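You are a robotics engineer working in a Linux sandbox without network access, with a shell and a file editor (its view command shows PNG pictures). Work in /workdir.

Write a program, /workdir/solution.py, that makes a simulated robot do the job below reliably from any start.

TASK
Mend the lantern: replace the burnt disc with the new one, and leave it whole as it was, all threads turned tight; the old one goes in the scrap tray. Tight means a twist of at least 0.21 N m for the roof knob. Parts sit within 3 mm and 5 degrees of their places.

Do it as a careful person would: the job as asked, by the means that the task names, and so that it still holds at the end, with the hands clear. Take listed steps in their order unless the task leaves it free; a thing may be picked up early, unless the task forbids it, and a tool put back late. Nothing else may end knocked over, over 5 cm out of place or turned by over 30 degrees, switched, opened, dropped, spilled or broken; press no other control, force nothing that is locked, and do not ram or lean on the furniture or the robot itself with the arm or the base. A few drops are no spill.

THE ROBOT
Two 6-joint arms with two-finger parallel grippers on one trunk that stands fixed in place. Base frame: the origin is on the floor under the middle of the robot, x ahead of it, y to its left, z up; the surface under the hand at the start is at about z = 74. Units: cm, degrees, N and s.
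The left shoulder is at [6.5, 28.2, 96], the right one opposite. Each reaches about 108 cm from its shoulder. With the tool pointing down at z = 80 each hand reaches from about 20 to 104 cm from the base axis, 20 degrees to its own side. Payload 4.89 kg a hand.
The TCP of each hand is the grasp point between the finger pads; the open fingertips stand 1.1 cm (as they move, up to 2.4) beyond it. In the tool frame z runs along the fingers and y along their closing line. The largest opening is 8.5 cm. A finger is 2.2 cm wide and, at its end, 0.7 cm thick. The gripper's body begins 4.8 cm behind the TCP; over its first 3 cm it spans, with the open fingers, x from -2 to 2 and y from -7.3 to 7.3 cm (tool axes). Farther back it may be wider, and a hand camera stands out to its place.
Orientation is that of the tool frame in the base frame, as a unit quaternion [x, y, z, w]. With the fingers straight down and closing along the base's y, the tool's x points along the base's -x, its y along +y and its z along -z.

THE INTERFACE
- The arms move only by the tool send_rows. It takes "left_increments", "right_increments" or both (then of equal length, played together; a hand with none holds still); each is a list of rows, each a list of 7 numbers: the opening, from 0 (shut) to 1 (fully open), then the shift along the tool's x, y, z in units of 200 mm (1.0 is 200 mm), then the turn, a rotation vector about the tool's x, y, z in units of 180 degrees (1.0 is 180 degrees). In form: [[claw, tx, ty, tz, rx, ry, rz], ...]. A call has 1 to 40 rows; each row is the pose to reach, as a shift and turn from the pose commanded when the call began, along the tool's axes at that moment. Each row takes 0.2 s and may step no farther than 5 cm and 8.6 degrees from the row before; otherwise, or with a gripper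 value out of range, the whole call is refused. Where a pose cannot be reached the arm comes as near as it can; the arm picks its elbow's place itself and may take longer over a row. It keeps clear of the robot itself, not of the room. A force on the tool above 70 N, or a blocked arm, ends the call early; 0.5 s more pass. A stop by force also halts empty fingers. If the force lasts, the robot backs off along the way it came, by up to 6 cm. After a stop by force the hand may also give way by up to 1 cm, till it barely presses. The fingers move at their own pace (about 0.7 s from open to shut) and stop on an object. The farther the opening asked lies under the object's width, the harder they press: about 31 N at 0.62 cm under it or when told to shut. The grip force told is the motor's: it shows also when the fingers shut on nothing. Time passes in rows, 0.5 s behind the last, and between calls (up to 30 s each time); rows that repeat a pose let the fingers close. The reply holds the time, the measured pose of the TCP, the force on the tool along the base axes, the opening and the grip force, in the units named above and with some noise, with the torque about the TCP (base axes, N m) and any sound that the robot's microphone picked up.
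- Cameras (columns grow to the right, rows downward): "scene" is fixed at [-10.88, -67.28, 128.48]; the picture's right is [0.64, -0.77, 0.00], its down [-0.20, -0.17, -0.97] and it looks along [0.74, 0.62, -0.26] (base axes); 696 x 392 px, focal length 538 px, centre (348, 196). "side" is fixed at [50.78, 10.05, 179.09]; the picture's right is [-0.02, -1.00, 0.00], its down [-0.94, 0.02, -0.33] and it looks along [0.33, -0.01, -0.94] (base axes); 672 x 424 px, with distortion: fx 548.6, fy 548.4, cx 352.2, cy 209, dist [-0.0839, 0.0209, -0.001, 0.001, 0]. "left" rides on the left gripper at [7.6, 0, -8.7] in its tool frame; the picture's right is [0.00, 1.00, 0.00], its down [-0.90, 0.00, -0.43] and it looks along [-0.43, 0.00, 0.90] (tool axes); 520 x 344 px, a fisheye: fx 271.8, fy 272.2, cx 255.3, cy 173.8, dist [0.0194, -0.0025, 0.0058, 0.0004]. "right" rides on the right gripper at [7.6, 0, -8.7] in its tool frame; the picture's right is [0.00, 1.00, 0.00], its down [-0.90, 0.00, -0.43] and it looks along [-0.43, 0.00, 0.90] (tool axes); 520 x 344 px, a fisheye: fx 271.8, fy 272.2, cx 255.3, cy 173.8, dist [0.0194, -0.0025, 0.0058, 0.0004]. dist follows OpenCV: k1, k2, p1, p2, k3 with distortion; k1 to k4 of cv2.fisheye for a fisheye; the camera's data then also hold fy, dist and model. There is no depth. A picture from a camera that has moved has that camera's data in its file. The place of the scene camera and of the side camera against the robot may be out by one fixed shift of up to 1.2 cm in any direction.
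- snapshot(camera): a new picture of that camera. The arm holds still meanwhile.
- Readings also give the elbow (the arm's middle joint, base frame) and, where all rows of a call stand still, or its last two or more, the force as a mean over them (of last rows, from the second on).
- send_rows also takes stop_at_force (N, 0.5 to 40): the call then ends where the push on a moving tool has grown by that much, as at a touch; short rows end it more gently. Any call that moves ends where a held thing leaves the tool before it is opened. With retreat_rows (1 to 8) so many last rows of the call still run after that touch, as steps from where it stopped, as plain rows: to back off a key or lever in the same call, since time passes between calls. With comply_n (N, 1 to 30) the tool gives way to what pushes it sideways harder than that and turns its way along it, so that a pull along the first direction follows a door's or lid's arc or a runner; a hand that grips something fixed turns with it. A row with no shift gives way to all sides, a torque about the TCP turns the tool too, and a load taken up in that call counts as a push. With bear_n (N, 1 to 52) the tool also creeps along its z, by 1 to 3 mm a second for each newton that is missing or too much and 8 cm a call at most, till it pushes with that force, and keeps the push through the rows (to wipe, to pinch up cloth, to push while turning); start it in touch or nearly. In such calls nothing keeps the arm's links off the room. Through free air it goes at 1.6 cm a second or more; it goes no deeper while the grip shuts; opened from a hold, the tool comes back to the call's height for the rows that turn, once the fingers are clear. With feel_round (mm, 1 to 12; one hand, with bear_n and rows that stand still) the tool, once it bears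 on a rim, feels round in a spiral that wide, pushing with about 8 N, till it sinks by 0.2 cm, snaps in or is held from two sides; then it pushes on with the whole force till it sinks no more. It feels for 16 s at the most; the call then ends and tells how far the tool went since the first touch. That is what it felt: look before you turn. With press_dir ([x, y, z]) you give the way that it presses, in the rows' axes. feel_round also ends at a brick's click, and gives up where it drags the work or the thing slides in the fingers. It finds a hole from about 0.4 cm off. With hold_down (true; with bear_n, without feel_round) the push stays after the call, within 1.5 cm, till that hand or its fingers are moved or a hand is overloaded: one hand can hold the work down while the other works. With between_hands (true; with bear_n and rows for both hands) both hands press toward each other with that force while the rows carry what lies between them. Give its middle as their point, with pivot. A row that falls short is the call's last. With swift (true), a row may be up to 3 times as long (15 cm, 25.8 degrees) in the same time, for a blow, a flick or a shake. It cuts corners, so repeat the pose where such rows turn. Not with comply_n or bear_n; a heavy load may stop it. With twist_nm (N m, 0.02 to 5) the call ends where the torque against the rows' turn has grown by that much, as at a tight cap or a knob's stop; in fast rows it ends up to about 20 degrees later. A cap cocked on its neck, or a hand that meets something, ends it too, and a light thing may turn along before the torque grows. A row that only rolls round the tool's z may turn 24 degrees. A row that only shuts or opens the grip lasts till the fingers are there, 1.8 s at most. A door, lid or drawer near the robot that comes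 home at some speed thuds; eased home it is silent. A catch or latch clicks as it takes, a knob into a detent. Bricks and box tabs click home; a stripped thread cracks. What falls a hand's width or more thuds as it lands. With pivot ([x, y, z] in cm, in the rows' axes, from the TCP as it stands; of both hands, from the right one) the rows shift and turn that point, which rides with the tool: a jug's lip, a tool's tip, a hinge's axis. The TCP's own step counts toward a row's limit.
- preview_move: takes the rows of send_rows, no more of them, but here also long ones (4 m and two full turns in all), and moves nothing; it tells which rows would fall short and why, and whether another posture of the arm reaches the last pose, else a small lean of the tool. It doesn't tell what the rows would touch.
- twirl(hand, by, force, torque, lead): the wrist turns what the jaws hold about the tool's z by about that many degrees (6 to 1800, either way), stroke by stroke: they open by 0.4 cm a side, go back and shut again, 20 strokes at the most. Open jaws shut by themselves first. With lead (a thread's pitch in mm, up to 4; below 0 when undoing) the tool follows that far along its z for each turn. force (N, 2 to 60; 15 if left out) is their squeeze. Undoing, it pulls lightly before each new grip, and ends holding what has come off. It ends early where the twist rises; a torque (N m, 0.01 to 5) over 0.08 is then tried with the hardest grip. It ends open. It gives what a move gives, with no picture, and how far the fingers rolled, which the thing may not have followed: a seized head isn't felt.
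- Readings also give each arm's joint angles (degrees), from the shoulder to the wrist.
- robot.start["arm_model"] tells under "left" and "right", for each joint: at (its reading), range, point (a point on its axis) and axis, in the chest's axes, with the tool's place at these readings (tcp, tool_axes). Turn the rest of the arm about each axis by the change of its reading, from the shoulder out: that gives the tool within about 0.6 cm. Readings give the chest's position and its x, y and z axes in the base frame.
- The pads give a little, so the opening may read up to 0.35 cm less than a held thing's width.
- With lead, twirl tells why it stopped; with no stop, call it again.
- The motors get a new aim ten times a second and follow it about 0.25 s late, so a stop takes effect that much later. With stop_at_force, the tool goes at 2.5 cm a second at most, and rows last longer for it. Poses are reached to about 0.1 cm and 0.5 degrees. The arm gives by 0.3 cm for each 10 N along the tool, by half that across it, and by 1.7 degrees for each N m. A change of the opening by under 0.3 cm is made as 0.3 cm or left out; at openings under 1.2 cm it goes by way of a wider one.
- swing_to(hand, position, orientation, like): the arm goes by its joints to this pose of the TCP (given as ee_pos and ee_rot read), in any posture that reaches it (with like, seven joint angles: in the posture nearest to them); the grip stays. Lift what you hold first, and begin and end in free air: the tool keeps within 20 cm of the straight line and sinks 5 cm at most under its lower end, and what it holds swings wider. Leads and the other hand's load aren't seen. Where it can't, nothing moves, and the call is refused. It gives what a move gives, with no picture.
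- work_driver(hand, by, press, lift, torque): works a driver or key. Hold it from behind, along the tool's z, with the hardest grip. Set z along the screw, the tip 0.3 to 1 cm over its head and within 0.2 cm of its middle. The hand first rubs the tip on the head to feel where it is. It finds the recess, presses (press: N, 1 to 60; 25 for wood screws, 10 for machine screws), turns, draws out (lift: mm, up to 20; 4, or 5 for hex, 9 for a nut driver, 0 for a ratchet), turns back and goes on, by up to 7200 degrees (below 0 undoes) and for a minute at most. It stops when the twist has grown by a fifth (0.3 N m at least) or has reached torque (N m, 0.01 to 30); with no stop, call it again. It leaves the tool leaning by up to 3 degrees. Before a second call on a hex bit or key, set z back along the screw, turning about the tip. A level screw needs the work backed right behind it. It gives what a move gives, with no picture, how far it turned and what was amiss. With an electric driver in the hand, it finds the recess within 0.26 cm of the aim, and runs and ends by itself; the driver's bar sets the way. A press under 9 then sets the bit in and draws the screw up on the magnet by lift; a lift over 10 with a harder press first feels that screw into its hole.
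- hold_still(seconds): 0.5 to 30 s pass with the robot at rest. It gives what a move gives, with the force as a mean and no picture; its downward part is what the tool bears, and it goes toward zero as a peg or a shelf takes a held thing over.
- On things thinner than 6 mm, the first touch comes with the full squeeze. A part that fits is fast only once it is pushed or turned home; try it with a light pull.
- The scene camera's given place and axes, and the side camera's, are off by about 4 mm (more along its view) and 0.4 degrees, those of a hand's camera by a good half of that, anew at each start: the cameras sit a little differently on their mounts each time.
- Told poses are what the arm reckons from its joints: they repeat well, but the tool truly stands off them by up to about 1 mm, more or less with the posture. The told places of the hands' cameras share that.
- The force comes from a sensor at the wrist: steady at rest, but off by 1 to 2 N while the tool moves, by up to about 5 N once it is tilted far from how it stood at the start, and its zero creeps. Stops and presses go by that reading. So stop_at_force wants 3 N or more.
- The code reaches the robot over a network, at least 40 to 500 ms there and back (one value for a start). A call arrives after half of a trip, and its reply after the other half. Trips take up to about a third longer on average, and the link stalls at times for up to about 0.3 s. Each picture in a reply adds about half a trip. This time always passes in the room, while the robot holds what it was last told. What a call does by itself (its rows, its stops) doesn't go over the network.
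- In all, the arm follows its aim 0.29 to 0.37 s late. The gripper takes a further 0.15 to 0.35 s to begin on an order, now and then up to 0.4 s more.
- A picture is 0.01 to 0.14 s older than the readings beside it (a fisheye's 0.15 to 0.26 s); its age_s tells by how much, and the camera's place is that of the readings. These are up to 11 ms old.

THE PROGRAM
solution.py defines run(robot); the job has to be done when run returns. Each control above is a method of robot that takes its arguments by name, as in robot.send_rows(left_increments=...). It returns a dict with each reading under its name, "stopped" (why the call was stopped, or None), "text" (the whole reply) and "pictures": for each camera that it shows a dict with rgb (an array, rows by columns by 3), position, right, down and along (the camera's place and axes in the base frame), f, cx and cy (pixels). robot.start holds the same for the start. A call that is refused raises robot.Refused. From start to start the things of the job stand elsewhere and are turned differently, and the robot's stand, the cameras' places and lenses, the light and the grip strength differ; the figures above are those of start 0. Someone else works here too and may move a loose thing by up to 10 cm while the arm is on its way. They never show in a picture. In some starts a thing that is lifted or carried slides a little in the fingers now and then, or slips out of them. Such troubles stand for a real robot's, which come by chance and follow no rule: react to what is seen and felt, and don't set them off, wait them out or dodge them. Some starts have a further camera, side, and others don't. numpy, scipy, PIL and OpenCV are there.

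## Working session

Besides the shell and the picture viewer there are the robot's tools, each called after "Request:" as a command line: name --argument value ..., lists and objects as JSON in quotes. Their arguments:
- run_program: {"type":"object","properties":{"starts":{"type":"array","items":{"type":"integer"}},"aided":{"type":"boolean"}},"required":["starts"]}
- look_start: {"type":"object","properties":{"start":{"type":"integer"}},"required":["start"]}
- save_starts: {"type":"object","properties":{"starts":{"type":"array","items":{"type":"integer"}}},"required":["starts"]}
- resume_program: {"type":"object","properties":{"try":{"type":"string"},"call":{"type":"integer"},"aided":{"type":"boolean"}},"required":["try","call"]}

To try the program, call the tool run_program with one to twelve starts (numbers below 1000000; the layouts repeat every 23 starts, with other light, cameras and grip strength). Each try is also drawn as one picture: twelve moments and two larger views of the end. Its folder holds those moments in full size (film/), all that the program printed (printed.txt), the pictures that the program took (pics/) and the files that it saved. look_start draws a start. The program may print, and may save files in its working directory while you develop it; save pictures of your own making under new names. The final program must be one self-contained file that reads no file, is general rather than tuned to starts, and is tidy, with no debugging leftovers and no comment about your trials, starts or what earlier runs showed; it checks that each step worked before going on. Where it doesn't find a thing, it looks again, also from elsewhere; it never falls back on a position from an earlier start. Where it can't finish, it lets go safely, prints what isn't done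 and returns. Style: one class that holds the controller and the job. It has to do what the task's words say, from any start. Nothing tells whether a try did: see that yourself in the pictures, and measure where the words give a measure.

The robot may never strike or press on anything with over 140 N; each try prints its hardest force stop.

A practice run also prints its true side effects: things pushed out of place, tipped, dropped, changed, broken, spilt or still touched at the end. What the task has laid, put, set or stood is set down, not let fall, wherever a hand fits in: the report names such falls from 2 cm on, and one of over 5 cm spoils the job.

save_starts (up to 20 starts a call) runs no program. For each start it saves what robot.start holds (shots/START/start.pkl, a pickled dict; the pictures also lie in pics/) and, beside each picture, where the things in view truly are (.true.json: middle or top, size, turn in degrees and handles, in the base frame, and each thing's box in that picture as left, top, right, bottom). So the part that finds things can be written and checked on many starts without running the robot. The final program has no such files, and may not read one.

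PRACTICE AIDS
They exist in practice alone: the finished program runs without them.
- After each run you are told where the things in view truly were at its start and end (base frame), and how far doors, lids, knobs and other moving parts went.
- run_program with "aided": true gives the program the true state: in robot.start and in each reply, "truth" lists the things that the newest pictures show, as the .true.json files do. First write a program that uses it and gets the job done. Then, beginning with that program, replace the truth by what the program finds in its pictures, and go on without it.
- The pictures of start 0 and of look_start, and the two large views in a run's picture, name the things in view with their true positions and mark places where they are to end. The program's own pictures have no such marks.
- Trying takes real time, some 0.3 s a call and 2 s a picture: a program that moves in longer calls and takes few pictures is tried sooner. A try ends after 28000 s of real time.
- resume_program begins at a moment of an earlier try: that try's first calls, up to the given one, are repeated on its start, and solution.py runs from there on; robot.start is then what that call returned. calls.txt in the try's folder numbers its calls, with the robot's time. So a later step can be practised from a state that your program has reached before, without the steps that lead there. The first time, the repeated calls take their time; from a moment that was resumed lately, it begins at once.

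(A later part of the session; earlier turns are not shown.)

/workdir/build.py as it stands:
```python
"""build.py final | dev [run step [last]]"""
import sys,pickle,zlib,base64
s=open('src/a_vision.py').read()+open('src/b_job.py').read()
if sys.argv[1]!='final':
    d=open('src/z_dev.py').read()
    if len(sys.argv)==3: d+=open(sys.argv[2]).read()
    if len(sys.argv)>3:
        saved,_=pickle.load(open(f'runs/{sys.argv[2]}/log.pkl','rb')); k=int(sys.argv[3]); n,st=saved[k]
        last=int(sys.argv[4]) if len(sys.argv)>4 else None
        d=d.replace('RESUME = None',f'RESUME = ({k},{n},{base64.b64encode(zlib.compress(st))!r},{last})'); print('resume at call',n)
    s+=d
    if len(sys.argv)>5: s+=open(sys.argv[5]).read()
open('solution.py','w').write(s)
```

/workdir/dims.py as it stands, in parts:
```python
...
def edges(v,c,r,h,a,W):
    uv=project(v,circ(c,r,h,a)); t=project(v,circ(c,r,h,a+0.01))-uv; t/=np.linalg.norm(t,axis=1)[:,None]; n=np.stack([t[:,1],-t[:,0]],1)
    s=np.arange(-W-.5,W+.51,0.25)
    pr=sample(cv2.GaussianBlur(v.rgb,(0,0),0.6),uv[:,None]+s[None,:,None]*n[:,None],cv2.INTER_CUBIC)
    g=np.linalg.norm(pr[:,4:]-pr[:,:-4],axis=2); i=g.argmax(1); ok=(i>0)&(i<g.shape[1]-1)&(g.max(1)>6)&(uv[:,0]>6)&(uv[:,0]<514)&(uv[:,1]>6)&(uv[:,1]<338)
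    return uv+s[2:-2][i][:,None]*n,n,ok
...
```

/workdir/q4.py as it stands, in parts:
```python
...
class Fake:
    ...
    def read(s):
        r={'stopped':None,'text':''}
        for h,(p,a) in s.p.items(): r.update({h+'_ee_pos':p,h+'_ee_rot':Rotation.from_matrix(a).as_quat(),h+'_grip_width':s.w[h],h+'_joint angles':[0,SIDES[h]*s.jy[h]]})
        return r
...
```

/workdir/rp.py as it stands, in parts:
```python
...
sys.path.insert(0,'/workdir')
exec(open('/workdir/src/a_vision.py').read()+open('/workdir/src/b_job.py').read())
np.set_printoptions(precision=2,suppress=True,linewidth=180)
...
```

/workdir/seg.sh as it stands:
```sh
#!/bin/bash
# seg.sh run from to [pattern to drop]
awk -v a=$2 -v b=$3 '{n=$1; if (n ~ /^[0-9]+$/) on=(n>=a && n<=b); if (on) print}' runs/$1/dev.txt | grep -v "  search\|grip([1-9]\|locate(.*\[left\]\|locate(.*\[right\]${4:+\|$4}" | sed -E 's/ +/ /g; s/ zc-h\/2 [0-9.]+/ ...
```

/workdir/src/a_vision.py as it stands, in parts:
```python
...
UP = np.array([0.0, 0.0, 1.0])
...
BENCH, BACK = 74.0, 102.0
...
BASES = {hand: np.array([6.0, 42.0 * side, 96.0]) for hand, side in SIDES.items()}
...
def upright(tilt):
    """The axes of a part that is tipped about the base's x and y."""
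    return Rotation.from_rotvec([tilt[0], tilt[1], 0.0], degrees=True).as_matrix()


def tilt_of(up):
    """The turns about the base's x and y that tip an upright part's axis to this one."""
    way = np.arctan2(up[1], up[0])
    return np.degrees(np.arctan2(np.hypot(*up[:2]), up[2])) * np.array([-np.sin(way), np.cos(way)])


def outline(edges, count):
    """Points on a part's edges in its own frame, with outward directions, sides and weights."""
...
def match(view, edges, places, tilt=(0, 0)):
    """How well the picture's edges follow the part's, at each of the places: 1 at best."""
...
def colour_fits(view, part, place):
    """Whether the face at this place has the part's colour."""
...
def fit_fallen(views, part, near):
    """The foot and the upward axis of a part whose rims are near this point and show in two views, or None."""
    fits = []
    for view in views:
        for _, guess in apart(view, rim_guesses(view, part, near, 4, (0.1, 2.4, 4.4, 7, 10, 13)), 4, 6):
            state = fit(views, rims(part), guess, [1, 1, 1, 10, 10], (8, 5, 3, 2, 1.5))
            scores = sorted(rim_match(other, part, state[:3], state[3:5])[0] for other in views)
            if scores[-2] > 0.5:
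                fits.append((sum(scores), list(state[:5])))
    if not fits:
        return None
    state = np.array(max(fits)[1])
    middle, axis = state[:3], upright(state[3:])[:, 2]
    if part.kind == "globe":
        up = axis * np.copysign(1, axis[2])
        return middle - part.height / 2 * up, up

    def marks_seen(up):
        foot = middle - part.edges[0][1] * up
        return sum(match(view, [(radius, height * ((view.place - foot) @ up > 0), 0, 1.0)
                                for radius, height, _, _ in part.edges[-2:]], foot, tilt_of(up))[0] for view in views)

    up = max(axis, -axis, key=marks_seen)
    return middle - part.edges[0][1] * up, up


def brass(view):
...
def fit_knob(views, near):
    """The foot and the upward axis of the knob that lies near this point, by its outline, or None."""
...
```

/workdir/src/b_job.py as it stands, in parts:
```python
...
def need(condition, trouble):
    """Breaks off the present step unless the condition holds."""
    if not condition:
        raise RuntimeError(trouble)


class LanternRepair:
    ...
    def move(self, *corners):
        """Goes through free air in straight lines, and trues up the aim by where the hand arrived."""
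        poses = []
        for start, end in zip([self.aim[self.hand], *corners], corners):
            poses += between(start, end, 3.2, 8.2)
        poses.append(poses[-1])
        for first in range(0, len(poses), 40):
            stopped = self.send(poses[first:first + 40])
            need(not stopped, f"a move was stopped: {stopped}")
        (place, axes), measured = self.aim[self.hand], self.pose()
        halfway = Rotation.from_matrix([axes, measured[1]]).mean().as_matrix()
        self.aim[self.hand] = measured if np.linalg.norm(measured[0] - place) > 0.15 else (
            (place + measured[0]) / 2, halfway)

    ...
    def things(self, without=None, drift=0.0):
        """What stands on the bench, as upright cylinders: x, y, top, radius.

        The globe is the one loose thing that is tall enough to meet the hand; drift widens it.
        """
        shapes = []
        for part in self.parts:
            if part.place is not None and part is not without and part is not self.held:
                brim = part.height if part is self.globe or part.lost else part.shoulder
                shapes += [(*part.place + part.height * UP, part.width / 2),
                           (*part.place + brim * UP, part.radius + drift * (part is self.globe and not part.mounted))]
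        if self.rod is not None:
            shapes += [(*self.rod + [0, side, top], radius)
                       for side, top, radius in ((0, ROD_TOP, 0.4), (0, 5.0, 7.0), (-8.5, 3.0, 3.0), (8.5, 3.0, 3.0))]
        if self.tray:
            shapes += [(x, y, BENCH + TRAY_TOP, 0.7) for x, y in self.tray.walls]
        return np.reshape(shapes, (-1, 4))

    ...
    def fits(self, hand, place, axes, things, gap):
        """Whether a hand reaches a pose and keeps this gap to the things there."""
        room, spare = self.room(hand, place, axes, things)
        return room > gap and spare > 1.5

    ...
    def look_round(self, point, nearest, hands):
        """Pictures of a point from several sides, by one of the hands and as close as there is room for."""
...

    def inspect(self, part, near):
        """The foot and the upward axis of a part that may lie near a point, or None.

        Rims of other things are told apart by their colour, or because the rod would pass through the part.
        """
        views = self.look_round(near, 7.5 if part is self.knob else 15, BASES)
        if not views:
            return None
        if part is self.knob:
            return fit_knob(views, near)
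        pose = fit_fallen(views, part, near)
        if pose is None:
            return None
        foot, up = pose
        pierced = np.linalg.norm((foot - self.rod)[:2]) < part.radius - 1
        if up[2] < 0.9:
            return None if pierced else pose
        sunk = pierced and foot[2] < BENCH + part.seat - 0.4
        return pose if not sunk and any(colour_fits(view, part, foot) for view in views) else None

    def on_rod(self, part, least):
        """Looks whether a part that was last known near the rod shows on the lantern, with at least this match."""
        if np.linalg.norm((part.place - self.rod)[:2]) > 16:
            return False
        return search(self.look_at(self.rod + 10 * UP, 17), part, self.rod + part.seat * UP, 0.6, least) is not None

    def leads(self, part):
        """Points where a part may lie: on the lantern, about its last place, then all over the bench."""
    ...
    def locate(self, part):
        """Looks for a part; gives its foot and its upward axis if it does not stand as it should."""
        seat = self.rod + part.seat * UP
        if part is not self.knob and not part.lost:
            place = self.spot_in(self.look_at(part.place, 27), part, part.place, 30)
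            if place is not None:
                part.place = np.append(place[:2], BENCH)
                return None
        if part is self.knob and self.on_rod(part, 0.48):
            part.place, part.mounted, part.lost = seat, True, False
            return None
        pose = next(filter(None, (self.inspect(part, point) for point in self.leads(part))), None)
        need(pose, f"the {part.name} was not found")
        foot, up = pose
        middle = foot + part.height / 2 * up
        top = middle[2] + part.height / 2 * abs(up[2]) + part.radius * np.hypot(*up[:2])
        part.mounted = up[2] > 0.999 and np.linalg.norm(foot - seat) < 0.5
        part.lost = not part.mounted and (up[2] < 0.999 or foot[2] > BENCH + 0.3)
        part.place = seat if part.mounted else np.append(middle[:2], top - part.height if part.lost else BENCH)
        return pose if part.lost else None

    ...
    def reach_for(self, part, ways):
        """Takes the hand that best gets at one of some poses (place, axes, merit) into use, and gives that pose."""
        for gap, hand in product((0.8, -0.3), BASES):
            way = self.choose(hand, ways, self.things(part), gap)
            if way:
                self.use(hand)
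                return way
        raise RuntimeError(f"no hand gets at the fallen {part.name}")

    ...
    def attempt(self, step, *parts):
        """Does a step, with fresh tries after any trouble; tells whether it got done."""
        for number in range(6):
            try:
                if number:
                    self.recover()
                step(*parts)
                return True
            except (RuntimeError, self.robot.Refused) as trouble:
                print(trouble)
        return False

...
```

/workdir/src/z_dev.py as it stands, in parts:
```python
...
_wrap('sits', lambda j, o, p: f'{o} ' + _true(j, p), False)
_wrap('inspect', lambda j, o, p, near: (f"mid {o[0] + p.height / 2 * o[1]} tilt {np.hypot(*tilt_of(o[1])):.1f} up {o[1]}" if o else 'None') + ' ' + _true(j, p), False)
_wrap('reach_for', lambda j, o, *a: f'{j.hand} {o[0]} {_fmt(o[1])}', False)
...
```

View /workdir/v/a.png

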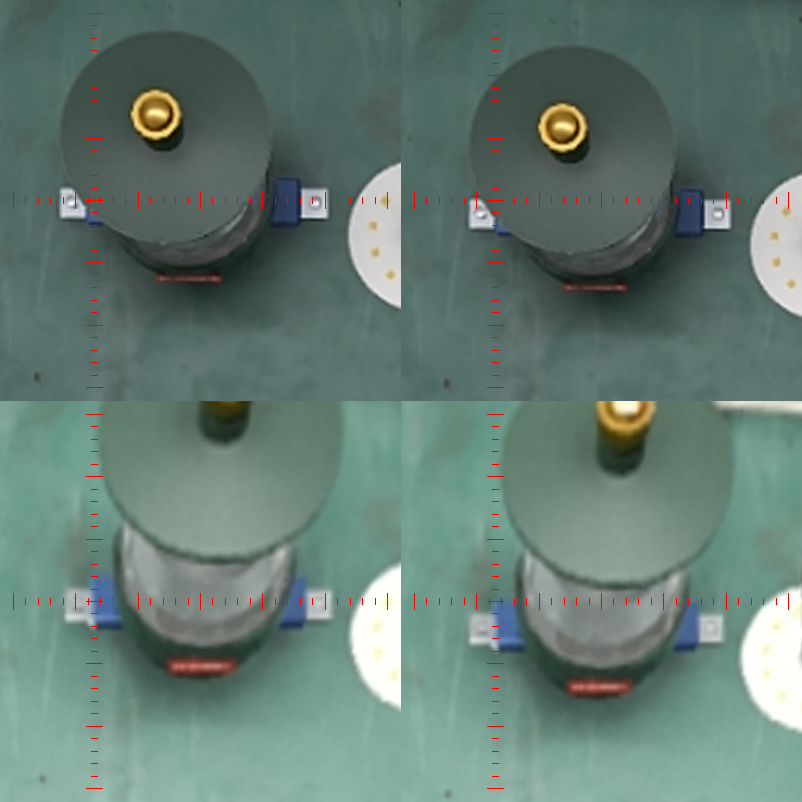

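```bash
cd /workdir && python3 - <<'E'
a=open('src/a_vision.py').read(); b=open('src/b_job.py').read()
def sub(s,old,new):
    assert s.count(old)==1,(s.count(old),old); return s.replace(old,new)
b=sub(b,'(-8.5, 3.0, 3.0), (8.5, 3.0, 3.0))]','(-7.2, 2.0, 2.0), (7.2, 2.0, 2.0))]')
b=sub(b,'product((0.8, -0.3), BASES)','product((0.8, -0.3, -1.0), BASES)')
a=sub(a,'''    """The foot and the upward axis of a part whose rims are near this point and show in two views, or None."""''',
'''    """A part whose rims are near this point and show in two views: foot, upward axis and poorest match, or None."""''')
a=sub(a,'''                fits.append((sum(scores), list(state[:5])))
    if not fits:
        return None
    state = np.array(max(fits)[1])
    middle, axis = state[:3], upright(state[3:])[:, 2]
    if part.kind == "globe":
        up = axis * np.copysign(1, axis[2])
        return middle - part.height / 2 * up, up
''','''                fits.append((sum(scores), scores[0], list(state[:5])))
    if not fits:
        return None
    _, poorest, state = max(fits)
    middle, axis = np.array(state[:3]), upright(state[3:])[:, 2]
    if part.kind == "globe":
        up = axis * np.copysign(1, axis[2])
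        return middle - part.height / 2 * up, up, poorest
''')
a=sub(a,'''    return middle - part.edges[0][1] * up, up

''','''    return middle - part.edges[0][1] * up, up, poorest

''')
old=b[b.index('    def inspect(self, part, near):'):b.index('    def on_rod(self, part, least):')]
b=sub(b,old,'''    def inspect(self, part, near):
        """A part that may lie near a point: its foot, its upward axis and the trust in them, or None.

        Rims of other things are told apart by their colour, or because the rod would pass through the part.
        A pose is trusted fully if it rests on the bench or on the part's seat, else by its poorest match.
        """
        views = self.look_round(near, 7.5 if part is self.knob else 15, BASES)
        pose = views and (fit_knob(views, near) if part is self.knob else fit_fallen(views, part, near))
        if not pose or part is self.knob:
            return pose and (*pose, 1.0)
        foot, up, poorest = pose
        aside = self.rod + part.seat * UP - foot
        pierced = np.linalg.norm([*aside[:2], aside[:2] @ up[:2] / (abs(up[2]) + 0.01)]) < part.radius - 1
        if pierced and (up[2] < 0.9 or aside[2] > 0.4):
            return None
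        if up[2] >= 0.9 and not any(colour_fits(view, part, foot) for view in views):
            return None
        lowest = foot[2] + (outline(part.edges, 40)[0] @ upright(tilt_of(up))[2]).min()
        return foot, up, 1.0 if abs(lowest - BENCH) < 0.45 or np.linalg.norm(aside) < 0.5 else poorest

''')
b=sub(b,'''        pose = next(filter(None, (self.inspect(part, point) for point in self.leads(part))), None)
        need(pose, f"the {part.name} was not found")
        foot, up = pose
''','''        poses = []
        for pose in filter(None, (self.inspect(part, point) for point in self.leads(part))):
            poses.append(pose)
            if pose[2] > 0.45:
                break
        need(poses, f"the {part.name} was not found")
        foot, up, _ = max(poses, key=lambda pose: pose[2])
''')
b=sub(b,'for number in range(6):','for number in range(8):')
open('src/a_vision.py','w').write(a); open('src/b_job.py','w').write(b)
z=open('src/z_dev.py').read()
z=sub(z,'''up {o[1]}" if o''','''up {o[1]} trust {o[2]:.2f}" if o''')
open('src/z_dev.py','w').write(z)
E
awk 'length>120' src/a_vision.py src/b_job.py; grep -h "inspect(.*-> mid" runs/019_*/dev.txt | grep -v knob | sed -E 's/ +/ /g; s/ zc-h\/2 [0-9.]+//; s/, \[[^]]*\]\) ->//; s/ up \[[^]]*\]//' | cut -d' ' -f4- | cut -c1-130 | head -70
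```

```text
inspect(roof mid [ 92.1 -24.36 75.55] tilt 168.9 TRUE [91.9, 22.4, 81.2] yaw -54.0 tilt 70
inspect(roof mid [91.85 -6. 72.58] tilt 168.6 TRUE [91.9, 22.4, 81.2] yaw -54.0 tilt 70
inspect(roof mid [92.53 -6.39 74.23] tilt 168.5 TRUE [91.9, 22.4, 81.2] yaw -54.0 tilt 70
inspect(medium louvre mid [66.99 17.13 75.58] tilt 179.3 TRUE [67.1, 17.1, 75.3] yaw -54.0 tilt 180
inspect(medium louvre mid [66.86 17.02 75.28] tilt 0.6 TRUE [66.9, 17.0, 75.3] yaw 81.0 tilt 0
inspect(medium louvre mid [72.86 15.82 75.28] tilt 0.4 TRUE [73.0, 15.8, 75.3] yaw 64.0 tilt 0
inspect(small louvre mid [70.93 30.27 75.73] tilt 136.5 TRUE [71.1, 30.4, 75.7] yaw -49.0 tilt 135
inspect(small louvre mid [71. 29.62 75.3 ] tilt 0.7 TRUE [71.1, 29.6, 75.3] yaw 28.0 tilt 0
inspect(small louvre mid [75.84 24.99 75.25] tilt 1.0 TRUE [75.9, 25.0, 75.3] yaw 12.0 tilt 0
inspect(roof mid [93.76 52.24 75.61] tilt 179.5 TRUE [93.8, 52.3, 75.3] yaw 103.0 tilt 180
inspect(roof mid [91.92 45.43 75.25] tilt 1.0 TRUE [92.0, 45.4, 75.3] yaw -88.0 tilt 0
inspect(large louvre mid [73.82 12.93 75.38] tilt 1.5 TRUE [73.8, 12.9, 75.4] yaw -92.0 tilt 2
inspect(globe mid [60.26 74.82 80.17] tilt 89.9 TRUE [60.2, 74.8, 80.2] yaw 129.0 tilt 90
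inspect(burnt disc mid [ 63.07 -11. 74.93] tilt 0.4 TRUE [63.1, -11.0, 74.9] yaw -89.0 tilt 0
inspect(medium louvre mid [67.02 5.54 77.23] tilt 28.6 TRUE [70.0, -41.1, 1.3] yaw -24.0 tilt 0
inspect(medium louvre mid [65.67 4.42 75.89] tilt 144.6 TRUE [70.0, -41.1, 1.3] yaw -24.0 tilt 0
inspect(medium louvre mid [65.51 5.23 77.12] tilt 29.8 TRUE [70.0, -41.1, 1.3] yaw -24.0 tilt 0
inspect(medium louvre mid [67.09 5.75 77.33] tilt 32.4 TRUE [70.0, -41.1, 1.3] yaw -24.0 tilt 0
inspect(medium louvre mid [69.76 1.72 77.04] tilt 30.0 TRUE [70.0, -41.1, 1.3] yaw -24.0 tilt 0
inspect(medium louvre mid [69.91 2.02 76.94] tilt 31.0 TRUE [70.0, -41.1, 1.3] yaw -24.0 tilt 0
inspect(roof mid [94.39 52.01 75.6 ] tilt 179.8 
inspect(roof mid [91.03 55.22 75.19] tilt 1.2 TRUE [91.1, 55.1, 75.3] yaw -20.0 tilt 0
inspect(medium louvre mid [75.12 31.34 75.2 ] tilt 0.5 TRUE [75.1, 31.3, 75.3] yaw -94.0 tilt 0
inspect(burnt disc mid [71.8 31.62 76.85] tilt 19.1 TRUE [71.8, 31.6, 76.8] yaw -95.0 tilt 19
inspect(large louvre mid [65.66 22.7 75.55] tilt 179.2 TRUE [65.6, 22.6, 75.3] yaw 62.0 tilt 180
inspect(large louvre mid [67.33 18.95 75.22] tilt 0.3 TRUE [67.3, 18.9, 75.3] yaw 56.0 tilt 0
inspect(large louvre mid [76.82 24.34 77.66] tilt 29.2 TRUE [76.7, 24.2, 77.8] yaw 80.0 tilt 30
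inspect(globe mid [72.4 82.44 80.19] tilt 90.0 TRUE [72.4, 82.4, 80.2] yaw -98.0 tilt 90
inspect(globe mid [68.9 85.05 78.73] tilt 0.0 TRUE [68.9, 85.0, 78.7] yaw -100.0 tilt 180
inspect(globe mid [77.28 49.49 80.18] tilt 89.9 TRUE [77.3, 49.4, 80.2] yaw -159.0 tilt 90
inspect(roof mid [90.98 55.12 75.2 ] tilt 1.1 TRUE [91.1, 55.0, 75.3] yaw -23.0 tilt 0
inspect(roof mid [85.89 19.99 88.93] tilt 0.8 TRUE [85.9, 20.0, 89.1] yaw -89.0 tilt 0
inspect(roof mid [91.01 37.88 75.57] tilt 179.7 
inspect(roof mid [91.99 45.29 75.17] tilt 0.9 TRUE [92.2, 45.3, 75.3] yaw -81.0 tilt 0
inspect(globe mid [85.93 20.09 83. ] tilt 0.2 TRUE [86.0, 20.1, 83.0] yaw -96.0 tilt 0
inspect(globe mid [86.02 20. 83.02] tilt 0.2 TRUE [86.1, 20.0, 83.0] yaw -104.0 tilt 0
inspect(small louvre mid [56.95 33.66 75.74] tilt 136.8 TRUE [57.0, 33.8, 75.7] yaw 152.0 tilt 135
inspect(small louvre mid [61.93 34.15 75.71] tilt 137.1 TRUE [61.9, 34.2, 75.7] yaw 124.0 tilt 135
inspect(small louvre mid [66.96 27.19 75.21] tilt 0.8 TRUE [67.0, 27.2, 75.3] yaw -68.0 tilt 0
inspect(medium louvre mid [75.78 18.31 77.54] tilt 36.3 TRUE [75.8, 18.3, 77.7] yaw -90.0 tilt 37
inspect(medium louvre mid [75.44 14.32 75.18] tilt 0.2 TRUE [75.5, 14.3, 75.3] yaw -118.0 tilt 0
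inspect(small louvre mid [70.11 32.25 75.22] tilt 0.8 TRUE [70.2, 32.2, 75.3] yaw -68.0 tilt 0
inspect(small louvre mid [70.25 32.42 75.71] tilt 137.0 TRUE [70.3, 32.5, 75.7] yaw -5.0 tilt 135
inspect(small louvre mid [66.6 28.82 75.2 ] tilt 1.4 TRUE [66.6, 28.8, 75.3] yaw 26.0 tilt 0
inspect(small louvre mid [81.72 22.32 80.44] tilt 45.9 TRUE [65.1, 32.1, 75.7] yaw 96.0 tilt 135
inspect(small louvre mid [67.59 -6.94 78.59] tilt 9.9 TRUE [65.1, 32.1, 75.7] yaw 96.0 tilt 135
inspect(small louvre mid [67.6 -7.03 78.12] tilt 8.7 TRUE [65.1, 32.1, 75.7] yaw 96.0 tilt 135
inspect(small louvre mid [67.64 -7.06 78.12] tilt 8.1 TRUE [65.1, 32.1, 75.7] yaw 96.0 tilt 135
inspect(roof mid [88.14 27.62 75.38] tilt 2.4 TRUE [88.1, 27.6, 75.5] yaw -86.0 tilt 2
inspect(small louvre mid [ 80.53 -29.64 76.77] tilt 105.2 
inspect(small louvre mid [59.37 -0.35 76.79] tilt 71.1 TRUE [23.3, 25.8, 1.3] yaw 139.0 tilt 180
inspect(small louvre mid [82.93 13.13 81.84] tilt 47.3 
inspect(small louvre mid [82.51 12.72 81.82] tilt 46.2 
inspect(small louvre mid [83.31 11.76 79.41] tilt 128.1 
inspect(globe mid [85.96 19.97 83.03] tilt 0.4 TRUE [85.9, 19.9, 83.0] yaw -86.0 tilt 0
inspect(new disc mid [77.68 9.45 74.9 ] tilt 0.6 TRUE [77.7, 9.5, 74.9] yaw 95.0 tilt 0
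inspect(medium louvre mid [67. 21.88 75.56] tilt 179.2 TRUE [67.0, 21.8, 75.3] yaw 176.0 tilt 180
inspect(medium louvre mid [66.96 22.14 75.2 ] tilt 0.5 TRUE [66.9, 22.1, 75.3] yaw -119.0 tilt 0
inspect(small louvre mid [70.5 35.02 75.77] tilt 136.9 TRUE [70.5, 34.8, 75.7] yaw 156.0 tilt 135
inspect(small louvre mid [71.15 34.74 75.24] tilt 0.8 TRUE [71.1, 34.7, 75.3] yaw -152.0 tilt 0
inspect(small louvre mid [67.05 42.45 75.17] tilt 0.8 TRUE [67.0, 42.4, 75.3] yaw 120.0 tilt 0
inspect(globe mid [77.54 37.26 78.74] tilt 0.2 TRUE [77.5, 37.3, 78.7] yaw -86.0 tilt 0
inspect(roof mid [90.08 42.5 75.17] tilt 1.3 TRUE [90.2, 42.5, 75.3] yaw -89.0 tilt 0
inspect(burnt disc mid [85.98 24.97 78.95] tilt 0.3 TRUE [86.0, 25.0, 78.9] yaw -89.0 tilt 0
inspect(burnt disc mid [76.54 16.26 75.23] tilt 179.4 TRUE [76.5, 16.3, 74.9] yaw 75.0 tilt 180
inspect(burnt disc mid [64.49 -5.02 74.94] tilt 0.3 TRUE [64.5, -5.0, 74.9] yaw -48.0 tilt 0
inspect(small louvre mid [78.04 33.25 75.29] tilt 0.4 TRUE [78.0, 33.3, 75.3] yaw -85.0 tilt 0
inspect(globe mid [71.4 47.95 78.74] tilt 0.1 TRUE [71.4, 48.0, 78.7] yaw -69.0 tilt 0
inspect(burnt disc mid [64.32 4.81 75.21] tilt 179.6 
inspect(burnt disc mid [64.34 4.83 75.22] tilt 179.8 
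```

```bash
cd /workdir && python3 - <<'E'
b=open('src/b_job.py').read()
def sub(s,old,new):
    assert s.count(old)==1,(s.count(old),old); return s.replace(old,new)
old=b[b.index('    def inspect(self, part, near):'):b.index('    def on_rod(self, part, least):')]
b=sub(b,old,'''    def inspect(self, part, near):
        """A part that may lie near a point: its foot, its upward axis and the trust in them, or None.

        Rims of other things are told apart by their colour, or because the part would cut the rod or the bench.
        A pose is trusted by its poorest match, and more if it rests on the bench or on the part's seat.
        """
        views = self.look_round(near, 7.5 if part is self.knob else 15, BASES)
        pose = views and (fit_knob(views, near) if part is self.knob else fit_fallen(views, part, near))
        if not pose:
            return None
        if part is self.knob:
            return *pose, 1.0
        foot, up, poorest = pose
        aside = self.rod + part.seat * UP - foot
        lowest = foot[2] - BENCH + (outline(part.edges, 40)[0] @ upright(tilt_of(up))[2]).min()
        pierced = np.linalg.norm([*aside[:2], aside[:2] @ up[:2] / (abs(up[2]) + 0.01)]) < part.radius - 1
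        if lowest < -0.8 or pierced and (up[2] < 0.9 or aside[2] > 0.4):
            return None
        if up[2] >= 0.9 and not any(colour_fits(view, part, foot) for view in views):
            return None
        return foot, up, poorest + 0.25 * (lowest < 0.5 or np.linalg.norm(aside) < 0.5)

''')
open('src/b_job.py','w').write(b)
E
python3 --version; ./seg.sh 019_start82 420 470 | head -40
```

```text
Python 3.13.15
 423 1285.8 inspect(burnt disc, [63.92 5. 75.89]) -> mid [64.34 4.83 75.22] tilt 179.8 up [ 0. -0. -1.] 
 423 1285.8 locate(burnt disc) -> [64.34 4.83 74.34] mounted False lost True 
 423 1285.8 turn_plate(burnt disc, [64.34 4.83 76.12], [ 0. -0. -1.]) [left]
 423 1285.8 reach_for(burnt disc, [144]) -> left [65.92 10.74 77.46] yaw-15/lean0/bank-50
 426 1304.5 probe([65.92 10.74 77.46], 6) -> False at [65.93 10.75 77.4 ] F [2.4, 0.8, 2.4] Tz -0.22 w 2.56
 427 1306.0 grip(0) -> at [65.95 10.67 77.76] F [0.2, -0.7, 9.4] Tz -0.15 w 0.96
 428 1314.5 probe([65.92 10.74 89. ], 15) -> False at [65.99 10.74 88.97] F [1.5, 0.8, 1.3] Tz -0.12 w 0.28
 430 1322.8 probe([65.99 1. 82.17], 3) -> True at [66.02 1.03 82.61] F [0.7, 1.5, 0.1] Tz 0.12 w 0.28
 432 1329.5 probe([66. -1.12 77.18], 8) -> False at [66.02 -1.13 77.2 ] F [1.5, 2.4, 0.9] Tz 0.16 w 2.48
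 442 1351.8 inspect(burnt disc, [65.94 6.14 75.05]) -> mid [65.98 6.16 74.91] tilt 0.2 up [-0. -0. 1.] TRUE [66.0, 6.2, 74.9] yaw 22.0 tilt 0
 442 1351.8 locate(burnt disc) -> [65.98 6.16 74. ] mounted False lost False TRUE [66.0, 6.2, 74.9] yaw 22.0 tilt 0
 442 1351.8 fetch(right, burnt disc, 8) [left]
 443 1367.3 take(burnt disc, yaw108/lean8/bank0) [right]
 443 1367.3 calibrate_on(burnt disc) [right]
 449 1384.1 calibrate_on(burnt disc) -> [65.97 6.21 74. ] mount [-0.21 -0.2 0.33 -0.05 -0.01 -0.04] TRUE [66.0, 6.2, 74.9] yaw 22.0 tilt 0
 452 1390.0 hover(burnt disc, yaw108/lean8/bank0, 4.40) -> [66. 6.19 74. ] mount [-0.21 -0.2 0.33 -0.05 -0.01 -0.04] TRUE [66.0, 6.2, 74.9] yaw 22.0 tilt 0
 453 1394.5 probe([66.06 5.99 76.96], 6) -> False at [66.09 5.98 76.97] F [-0.7, 0.5, -0.4] Tz 0.0 w 4.48
 454 1396.5 grip(0) -> at [66.09 5.98 76.98] F [-0.8, 0.8, -0.5] Tz 0.0 w 2.6
 455 1400.4 probe([66.06 5.99 80.96], 15) -> False at [66.02 5.99 80.92] F [-0.2, 0.1, -1.6] Tz -0.01 w 2.6
 455 1400.4 set_down([ 91.2 -13.66 74.4 ], yaw33/lean8/bank0, 7.80) [right]
 457 1404.8 sense() -> foot [ 91.19 -13.73 82.29] d_offset [ 0.07 -0. -0.06] up [-0.12 0.32] TRUE [91.2, -13.7, 83.1] yaw -52.0 tilt 0
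 458 1412.6 probe([ 91.09 -13.72 75.81], 4) -> True at [ 91.15 -13.7 77.36] F [0.3, -0.1, 1.0] Tz -0.02 w 2.6
 458 1412.6 lower([ 91.2 -13.66 74.4 ]) -> 0.05 at [ 91.15 -13.7 77.36] F [0.3, -0.1, 1.0] Tz -0.02 w 2.6
 463 1420.0 locate_tray() -> [ 91.17 -13.63 74. ] {'name': 'scrap tray', 'centre': [91.0, -13.5, 76.7], 'size': [18.0, 18.0, 5.5], 'yaw': -90.0, 'tilt': 0, 'foot_top_z': [74.0, 79.5], 'n': 463}
 465 1421.9 locate(burnt disc) -> [ 91.31 -13.67 74. ] mounted False lost False TRUE [91.3, -13.6, 75.3] yaw -52.0 tilt 0
>> The lantern is mended, and the burnt disc lies in the scrap tray.
```

```bash
cd /workdir && grep -h "calibrate_on.*->\|hover.*mount \[" runs/019_*/dev.txt | sed -E 's/ +/ /g; s/ zc-h\/2 [0-9.]+//' | cut -c1-190; python3 build.py dev && python3 -c "import ast;ast.parse(open('solution.py').read())"
```

```text
 386 1183.6 calibrate_on(burnt disc) -> [ 64.13 -13.94 74. ] mount [ 0.18 -0.14 0.02 0.04 -0.04 -0.01] TRUE [64.1, -14.0, 74.9] yaw -90.0 tilt 0
 389 1187.7 hover(burnt disc, yaw28/lean-0/bank0, 4.40) -> [ 64.1 -13.97 74. ] mount [ 0.18 -0.14 0.02 0.04 -0.04 -0.01] TRUE [64.1, -14.0, 74.9] yaw -90.0 tilt 0
 405 1250.1 calibrate_on(burnt disc) -> [ 63.07 -11. 74. ] mount [-0.02 0.26 0.17 0.07 -0.06 -0.05] TRUE [63.1, -11.0, 74.9] yaw -89.0 tilt 0
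 408 1254.3 hover(burnt disc, yaw30/lean-0/bank0, 4.40) -> [ 63.05 -10.99 74. ] mount [-0.02 0.26 0.17 0.07 -0.06 -0.05] TRUE [63.1, -11.0, 74.9] yaw -89.0 tilt 0
 549 1814.7 calibrate_on(burnt disc) -> [57.92 33. 74. ] mount [-0.1 0.05 0.37 0.05 0.06 0.04] TRUE [57.9, 33.0, 74.9] yaw -94.0 tilt 0
 552 1819.9 hover(burnt disc, yaw5/lean8/bank0, 4.40) -> [57.93 33.02 74. ] mount [-0.1 0.05 0.37 0.05 0.06 0.04] TRUE [57.9, 33.0, 74.9] yaw -94.0 tilt 0
 493 1569.2 calibrate_on(burnt disc) -> [59.04 -9.01 74. ] mount [ 0.05 -0.13 0.09 -0.02 -0.02 -0. ] TRUE [59.0, -9.0, 74.9] yaw -90.0 tilt 0
 496 1574.1 hover(burnt disc, yaw30/lean-0/bank0, 4.40) -> [59.02 -8.98 74. ] mount [ 0.05 -0.13 0.09 -0.02 -0.02 -0. ] TRUE [59.0, -9.0, 74.9] yaw -90.0 tilt 0
 449 1384.1 calibrate_on(burnt disc) -> [65.97 6.21 74. ] mount [-0.21 -0.2 0.33 -0.05 -0.01 -0.04] TRUE [66.0, 6.2, 74.9] yaw 22.0 tilt 0
 452 1390.0 hover(burnt disc, yaw108/lean8/bank0, 4.40) -> [66. 6.19 74. ] mount [-0.21 -0.2 0.33 -0.05 -0.01 -0.04] TRUE [66.0, 6.2, 74.9] yaw 22.0 tilt 0
```

Request:
run_program --starts '[85,86,87,88,92,93,94,95,96,98,100,103]' --aided true

```text
start 85: the program ran to its end; ended at 995 s after 323 calls; force stops 0; side effects: none; picture: runs/020_start85/film.png
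truly, at the start (base frame, cm): new disc middle [66.1, 7.9, 74.9], turned 129.0 degrees; large louvre middle [86.0, 20.0, 81.1], turned -90.0 degrees; medium louvre middle [86.0, 20.0, 83.7], turned -90.0 degrees; lantern globe middle [86.0, 20.0, 83.0], turned -90.0 degrees; lantern roof middle [86.0, 20.0, 89.1], turned -90.0 degrees; roof knob middle [86.0, 20.0, 91.5], turned -90.0 degrees; burnt disc middle [86.0, 20.0, 78.9], turned -90.0 degrees; scrap tray top [91.0, -18.5, 74.4], turned -90.0 degrees
truly, at the end (base frame, cm): new disc middle [86.0, 20.0, 78.9], turned 129.0 degrees; large louvre middle [86.0, 19.9, 81.1], turned -84.0 degrees; medium louvre middle [86.0, 19.9, 83.7], turned -89.0 degrees; small louvre middle [86.1, 20.0, 86.3], turned -90.0 degrees; lantern globe middle [86.0, 20.0, 83.0], turned -88.0 degrees; lantern roof middle [86.0, 20.0, 89.1], turned -90.0 degrees; roof knob middle [86.0, 20.0, 91.5], turned -90.0 degrees; burnt disc middle [91.1, -18.5, 75.3], turned -82.0 degrees; scrap tray top [91.0, -18.5, 74.4], turned -90.0 degrees
the large louvre slipped out of the fingers
the fingers did not get the large louvre
The lantern is mended, and the burnt disc lies in the scrap tray.

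start 86: the program ran to its end; ended at 865 s after 288 calls; force stops 0; side effects: none; picture: runs/020_start86/film.png
truly, at the start (base frame, cm): new disc middle [70.1, -9.1, 74.9], turned -127.0 degrees; large louvre middle [86.0, 10.0, 81.1], turned -90.0 degrees; medium louvre middle [86.0, 10.0, 83.7], turned -90.0 degrees; small louvre middle [86.0, 10.0, 86.3], turned -90.0 degrees; lantern globe middle [86.0, 10.0, 83.0], turned -90.0 degrees; lantern roof middle [86.0, 10.0, 89.1], turned -90.0 degrees; roof knob middle [86.0, 10.0, 91.5], turned -90.0 degrees; burnt disc middle [86.0, 10.0, 78.9], turned -90.0 degrees; scrap tray top [91.0, -28.5, 74.4], turned -90.0 degrees
truly, at the end (base frame, cm): new disc middle [86.1, 10.0, 78.9], turned -126.0 degrees; large louvre middle [86.1, 10.0, 81.1], turned -81.0 degrees; medium louvre middle [86.0, 10.0, 83.7], turned -80.0 degrees; small louvre middle [86.0, 10.0, 86.3], turned -82.0 degrees; lantern globe middle [86.1, 9.9, 83.0], turned -92.0 degrees; lantern roof middle [86.0, 10.0, 89.1], turned -89.0 degrees; roof knob middle [86.0, 10.0, 91.5], turned -80.0 degrees; burnt disc middle [91.3, -28.6, 75.3], turned -88.0 degrees; scrap tray top [91.0, -28.5, 74.4], turned -90.0 degrees
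the burnt disc slipped out of the fingers
The lantern is mended, and the burnt disc lies in the scrap tray.

start 87: the program ran to its end; ended at 822 s after 291 calls; force stops 0; side effects: none; picture: runs/020_start87/film.png
truly, at the start (base frame, cm): new disc middle [76.6, -0.5, 74.9], turned -93.0 degrees; large louvre middle [86.0, 20.0, 81.1], turned -90.0 degrees; medium louvre middle [86.0, 20.0, 83.7], turned -90.0 degrees; lantern globe middle [86.0, 20.0, 83.0], turned -90.0 degrees; lantern roof middle [86.0, 20.0, 89.1], turned -90.0 degrees; roof knob middle [86.0, 20.0, 91.5], turned -90.0 degrees; burnt disc middle [86.0, 20.0, 78.9], turned -90.0 degrees; scrap tray top [91.0, -18.5, 74.4], turned -90.0 degrees
truly, at the end (base frame, cm): new disc middle [86.1, 19.9, 78.9], turned -108.0 degrees; large louvre middle [86.1, 19.9, 81.1], turned -90.0 degrees; medium louvre middle [86.0, 19.9, 83.7], turned -89.0 degrees; small louvre middle [86.1, 20.0, 86.3], turned -90.0 degrees; lantern globe middle [86.0, 20.0, 83.0], turned -88.0 degrees; lantern roof middle [86.0, 20.0, 89.1], turned -90.0 degrees; roof knob middle [86.0, 20.0, 91.5], turned -74.0 degrees; burnt disc middle [91.0, -18.8, 75.3], turned -89.0 degrees; scrap tray top [91.0, -18.5, 74.4], turned -90.0 degrees
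The lantern is mended, and the burnt disc lies in the scrap tray.

start 88: the program ran to its end; ended at 854 s after 290 calls; force stops 0; side effects: none; picture: runs/020_start88/film.png
truly, at the start (base frame, cm): new disc middle [86.6, 0.1, 74.9], turned 79.0 degrees; large louvre middle [86.0, 20.0, 81.1], turned -90.0 degrees; medium louvre middle [86.0, 20.0, 83.7], turned -90.0 degrees; lantern globe middle [86.0, 20.0, 83.0], turned -90.0 degrees; lantern roof middle [86.0, 20.0, 89.1], turned -90.0 degrees; roof knob middle [86.0, 20.0, 91.5], turned -90.0 degrees; burnt disc middle [86.0, 20.0, 78.9], turned -90.0 degrees; scrap tray top [91.0, -18.5, 74.4], turned -90.0 degrees
truly, at the end (base frame, cm): new disc middle [86.1, 20.0, 78.9], turned 79.0 degrees; large louvre middle [86.1, 20.0, 81.1], turned -89.0 degrees; medium louvre middle [86.1, 19.9, 83.7], turned -85.0 degrees; small louvre middle [86.0, 20.1, 86.3], turned -89.0 degrees; lantern globe middle [86.1, 20.0, 83.0], turned -88.0 degrees; lantern roof middle [86.0, 20.0, 89.1], turned -89.0 degrees; roof knob middle [86.0, 20.0, 91.5], turned -74.0 degrees; burnt disc middle [91.1, -18.7, 75.3], turned -89.0 degrees; scrap tray top [91.0, -18.5, 74.4], turned -90.0 degrees
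the medium louvre is no longer where it was seen
The lantern is mended, and the burnt disc lies in the scrap tray.

start 92: the program ran to its end; ended at 962 s after 295 calls; force stops 0; side effects: none; picture: runs/020_start92/film.png
truly, at the start (base frame, cm): new disc middle [83.5, 6.6, 74.9], turned -160.0 degrees; large louvre middle [86.0, 25.0, 81.1], turned -90.0 degrees; medium louvre middle [86.0, 25.0, 83.7], turned -90.0 degrees; lantern globe middle [86.0, 25.0, 83.0], turned -90.0 degrees; lantern roof middle [86.0, 25.0, 89.1], turned -90.0 degrees; roof knob middle [86.0, 25.0, 91.5], turned -90.0 degrees; burnt disc middle [86.0, 25.0, 78.9], turned -90.0 degrees; scrap tray top [91.0, -13.5, 74.4], turned -90.0 degrees
truly, at the end (base frame, cm): new disc middle [86.1, 25.0, 78.9], turned -175.0 degrees; large louvre middle [86.0, 25.0, 81.1], turned -90.0 degrees; medium louvre middle [86.1, 25.0, 83.7], turned -90.0 degrees; small louvre middle [86.1, 25.0, 86.3], turned -90.0 degrees; lantern globe middle [86.1, 25.0, 83.0], turned -84.0 degrees; lantern roof middle [86.0, 25.0, 89.1], turned -89.0 degrees; roof knob middle [86.0, 25.0, 91.5], turned -68.0 degrees; burnt disc middle [91.2, -13.6, 75.3], turned -90.0 degrees; scrap tray top [91.0, -13.5, 74.4], turned -90.0 degrees
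the globe slipped out of the fingers
the burnt disc is no longer where it was seen
The lantern is mended, and the burnt disc lies in the scrap tray.

start 93: the program ran to its end; ended at 789 s after 271 calls; force stops 0; side effects: none; picture: runs/020_start93/film.png
truly, at the start (base frame, cm): new disc middle [63.7, 18.1, 74.9], turned -159.0 degrees; large louvre middle [86.0, 20.0, 81.1], turned -90.0 degrees; medium louvre middle [86.0, 20.0, 83.7], turned -90.0 degrees; lantern globe middle [86.0, 20.0, 83.0], turned -90.0 degrees; lantern roof middle [86.0, 20.0, 89.1], turned -90.0 degrees; roof knob middle [86.0, 20.0, 91.5], turned -90.0 degrees; burnt disc middle [86.0, 20.0, 78.9], turned -90.0 degrees; scrap tray top [91.0, -18.5, 74.4], turned -90.0 degrees
truly, at the end (base frame, cm): new disc middle [86.0, 19.9, 78.9], turned -163.0 degrees; large louvre middle [86.0, 20.0, 81.1], turned -89.0 degrees; medium louvre middle [85.9, 20.0, 83.7], turned -89.0 degrees; small louvre middle [86.0, 19.9, 86.3], turned -89.0 degrees; lantern globe middle [86.1, 20.0, 83.0], turned -88.0 degrees; lantern roof middle [86.0, 20.0, 89.1], turned -90.0 degrees; roof knob middle [86.0, 20.0, 91.5], turned -74.0 degrees; burnt disc middle [91.2, -18.7, 75.3], turned -82.0 degrees; scrap tray top [91.0, -18.5, 74.4], turned -90.0 degrees
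The lantern is mended, and the burnt disc lies in the scrap tray.

start 94: the program ran to its end; ended at 921 s after 294 calls; force stops 0; side effects: none; picture: runs/020_start94/film.png
truly, at the start (base frame, cm): new disc middle [68.4, 13.5, 74.9], turned -111.0 degrees; large louvre middle [86.0, 20.0, 81.1], turned -90.0 degrees; medium louvre middle [86.0, 20.0, 83.7], turned -90.0 degrees; lantern globe middle [86.0, 20.0, 83.0], turned -90.0 degrees; lantern roof middle [86.0, 20.0, 89.1], turned -90.0 degrees; roof knob middle [86.0, 20.0, 91.5], turned -90.0 degrees; burnt disc middle [86.0, 20.0, 78.9], turned -90.0 degrees; scrap tray top [91.0, -18.5, 74.4], turned -90.0 degrees
truly, at the end (base frame, cm): new disc middle [86.1, 20.0, 78.9], turned -119.0 degrees; large louvre middle [86.0, 20.0, 81.1], turned -89.0 degrees; medium louvre middle [86.1, 20.0, 83.7], turned -90.0 degrees; small louvre middle [86.0, 20.1, 86.3], turned -88.0 degrees; lantern globe middle [86.0, 20.1, 83.0], turned -88.0 degrees; lantern roof middle [86.0, 20.0, 89.1], turned -90.0 degrees; roof knob middle [86.0, 20.0, 91.5], turned -73.0 degrees; burnt disc middle [91.2, -18.7, 75.3], turned -82.0 degrees; scrap tray top [91.0, -18.5, 74.4], turned -90.0 degrees
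The lantern is mended, and the burnt disc lies in the scrap tray.

start 95: the program ran to its end; ended at 812 s after 290 calls; force stops 0; side effects: none; picture: runs/020_start95/film.png
truly, at the start (base frame, cm): new disc middle [73.3, 5.8, 74.9], turned -76.0 degrees; large louvre middle [86.0, 20.0, 81.1], turned -90.0 degrees; medium louvre middle [86.0, 20.0, 83.7], turned -90.0 degrees; lantern globe middle [86.0, 20.0, 83.0], turned -90.0 degrees; lantern roof middle [86.0, 20.0, 89.1], turned -90.0 degrees; roof knob middle [86.0, 20.0, 91.5], turned -90.0 degrees; burnt disc middle [86.0, 20.0, 78.9], turned -90.0 degrees; scrap tray top [91.0, -18.5, 74.4], turned -90.0 degrees
truly, at the end (base frame, cm): new disc middle [86.0, 20.0, 78.9], turned -74.0 degrees; large louvre middle [86.1, 20.0, 81.1], turned -89.0 degrees; medium louvre middle [85.9, 20.0, 83.7], turned -90.0 degrees; small louvre middle [86.1, 20.0, 86.3], turned -89.0 degrees; lantern globe middle [86.1, 20.0, 83.0], turned -88.0 degrees; lantern roof middle [86.1, 20.0, 89.1], turned -89.0 degrees; roof knob middle [86.0, 20.0, 91.5], turned -80.0 degrees; burnt disc middle [91.2, -18.9, 75.3], turned -82.0 degrees; scrap tray top [91.0, -18.5, 74.4], turned -90.0 degrees
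the knob is no longer where it was seen
The lantern is mended, and the burnt disc lies in the scrap tray.

start 96: the program ran to its end; ended at 1033 s after 311 calls; force stops 0; side effects: none; picture: runs/020_start96/film.png
truly, at the start (base frame, cm): new disc middle [92.6, -5.1, 74.9], turned -170.0 degrees; large louvre middle [86.0, 15.0, 81.1], turned -90.0 degrees; medium louvre middle [86.0, 15.0, 83.7], turned -90.0 degrees; lantern globe middle [86.0, 15.0, 83.0], turned -90.0 degrees; lantern roof middle [86.0, 15.0, 89.1], turned -90.0 degrees; roof knob middle [86.0, 15.0, 91.5], turned -90.0 degrees; burnt disc middle [86.0, 15.0, 78.9], turned -90.0 degrees; scrap tray top [91.0, -23.5, 74.4], turned -90.0 degrees
truly, at the end (base frame, cm): new disc middle [86.1, 15.0, 78.9], turned -167.0 degrees; large louvre middle [86.0, 15.0, 81.1], turned -76.0 degrees; medium louvre middle [86.0, 14.9, 83.7], turned -76.0 degrees; small louvre middle [86.1, 15.0, 86.3], turned -88.0 degrees; lantern globe middle [86.2, 15.0, 83.0], turned -89.0 degrees; lantern roof middle [86.0, 15.0, 89.1], turned -89.0 degrees; roof knob middle [86.0, 15.0, 91.5], turned -75.0 degrees; burnt disc middle [91.3, -23.6, 75.3], turned -85.0 degrees; scrap tray top [91.0, -23.5, 74.4], turned -90.0 degrees
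the globe slipped out of the fingers
The lantern is mended, and the burnt disc lies in the scrap tray.

start 98: the program ran to its end; ended at 876 s after 271 calls; force stops 0; side effects: none; picture: runs/020_start98/film.png
truly, at the start (base frame, cm): new disc middle [97.7, 7.1, 74.9], turned -92.0 degrees; large louvre middle [86.0, 25.0, 81.1], turned -90.0 degrees; medium louvre middle [86.0, 25.0, 83.7], turned -90.0 degrees; lantern globe middle [86.0, 25.0, 83.0], turned -90.0 degrees; lantern roof middle [86.0, 25.0, 89.1], turned -90.0 degrees; roof knob middle [86.0, 25.0, 91.5], turned -90.0 degrees; burnt disc middle [86.0, 25.0, 78.9], turned -90.0 degrees; scrap tray top [91.0, -13.5, 74.4], turned -90.0 degrees
truly, at the end (base frame, cm): new disc middle [86.0, 25.0, 78.9], turned -115.0 degrees; large louvre middle [86.0, 25.0, 81.1], turned -90.0 degrees; medium louvre middle [86.1, 25.0, 83.7], turned -90.0 degrees; small louvre middle [86.1, 25.0, 86.3], turned -90.0 degrees; lantern globe middle [86.1, 25.1, 83.0], turned -87.0 degrees; lantern roof middle [86.0, 25.0, 89.1], turned -90.0 degrees; roof knob middle [86.0, 25.0, 91.5], turned -69.0 degrees; burnt disc middle [91.3, -13.6, 75.3], turned -90.0 degrees; scrap tray top [91.0, -13.5, 74.4], turned -90.0 degrees
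The lantern is mended, and the burnt disc lies in the scrap tray.

start 100: the program ran to its end; ended at 791 s after 273 calls; force stops 0; side effects: none; picture: runs/020_start100/film.png
truly, at the start (base frame, cm): new disc middle [67.0, 2.7, 74.9], turned -151.0 degrees; large louvre middle [86.0, 15.0, 81.1], turned -90.0 degrees; medium louvre middle [86.0, 15.0, 83.7], turned -90.0 degrees; lantern globe middle [86.0, 15.0, 83.0], turned -90.0 degrees; lantern roof middle [86.0, 15.0, 89.1], turned -90.0 degrees; roof knob middle [86.0, 15.0, 91.5], turned -90.0 degrees; burnt disc middle [86.0, 15.0, 78.9], turned -90.0 degrees; scrap tray top [91.0, -23.5, 74.4], turned -90.0 degrees
truly, at the end (base frame, cm): new disc middle [86.0, 14.9, 78.9], turned -151.0 degrees; large louvre middle [86.1, 15.0, 81.1], turned -87.0 degrees; medium louvre middle [86.1, 15.0, 83.7], turned -89.0 degrees; small louvre middle [86.1, 15.0, 86.3], turned -89.0 degrees; lantern globe middle [86.0, 15.0, 83.0], turned -88.0 degrees; lantern roof middle [86.0, 15.0, 89.1], turned -90.0 degrees; roof knob middle [86.0, 15.0, 91.5], turned -75.0 degrees; burnt disc middle [91.3, -23.6, 75.3], turned -85.0 degrees; scrap tray top [91.0, -23.5, 74.4], turned -90.0 degrees
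The lantern is mended, and the burnt disc lies in the scrap tray.

start 103: the program ran to its end; ended at 865 s after 289 calls; force stops 0; side effects: none; picture: runs/020_start103/film.png
truly, at the start (base frame, cm): new disc middle [64.6, 2.2, 74.9], turned 174.0 degrees; large louvre middle [86.0, 10.0, 81.1], turned -90.0 degrees; medium louvre middle [86.0, 10.0, 83.7], turned -90.0 degrees; lantern globe middle [86.0, 10.0, 83.0], turned -90.0 degrees; lantern roof middle [86.0, 10.0, 89.1], turned -90.0 degrees; roof knob middle [86.0, 10.0, 91.5], turned -90.0 degrees; burnt disc middle [86.0, 10.0, 78.9], turned -90.0 degrees; scrap tray top [91.0, -28.5, 74.4], turned -90.0 degrees
truly, at the end (base frame, cm): new disc middle [86.0, 10.0, 78.9], turned -177.0 degrees; large louvre middle [85.9, 10.0, 81.1], turned -78.0 degrees; medium louvre middle [86.0, 10.0, 83.7], turned -77.0 degrees; small louvre middle [86.0, 10.0, 86.3], turned -76.0 degrees; lantern globe middle [86.0, 9.9, 83.0], turned -91.0 degrees; lantern roof middle [86.0, 10.0, 89.1], turned -80.0 degrees; roof knob middle [86.0, 10.0, 91.5], turned -154.0 degrees; burnt disc middle [91.1, -28.5, 75.3], turned -88.0 degrees; scrap tray top [91.0, -28.5, 74.4], turned -90.0 degrees
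The lantern is mended, and the burnt disc lies in the scrap tray.
```

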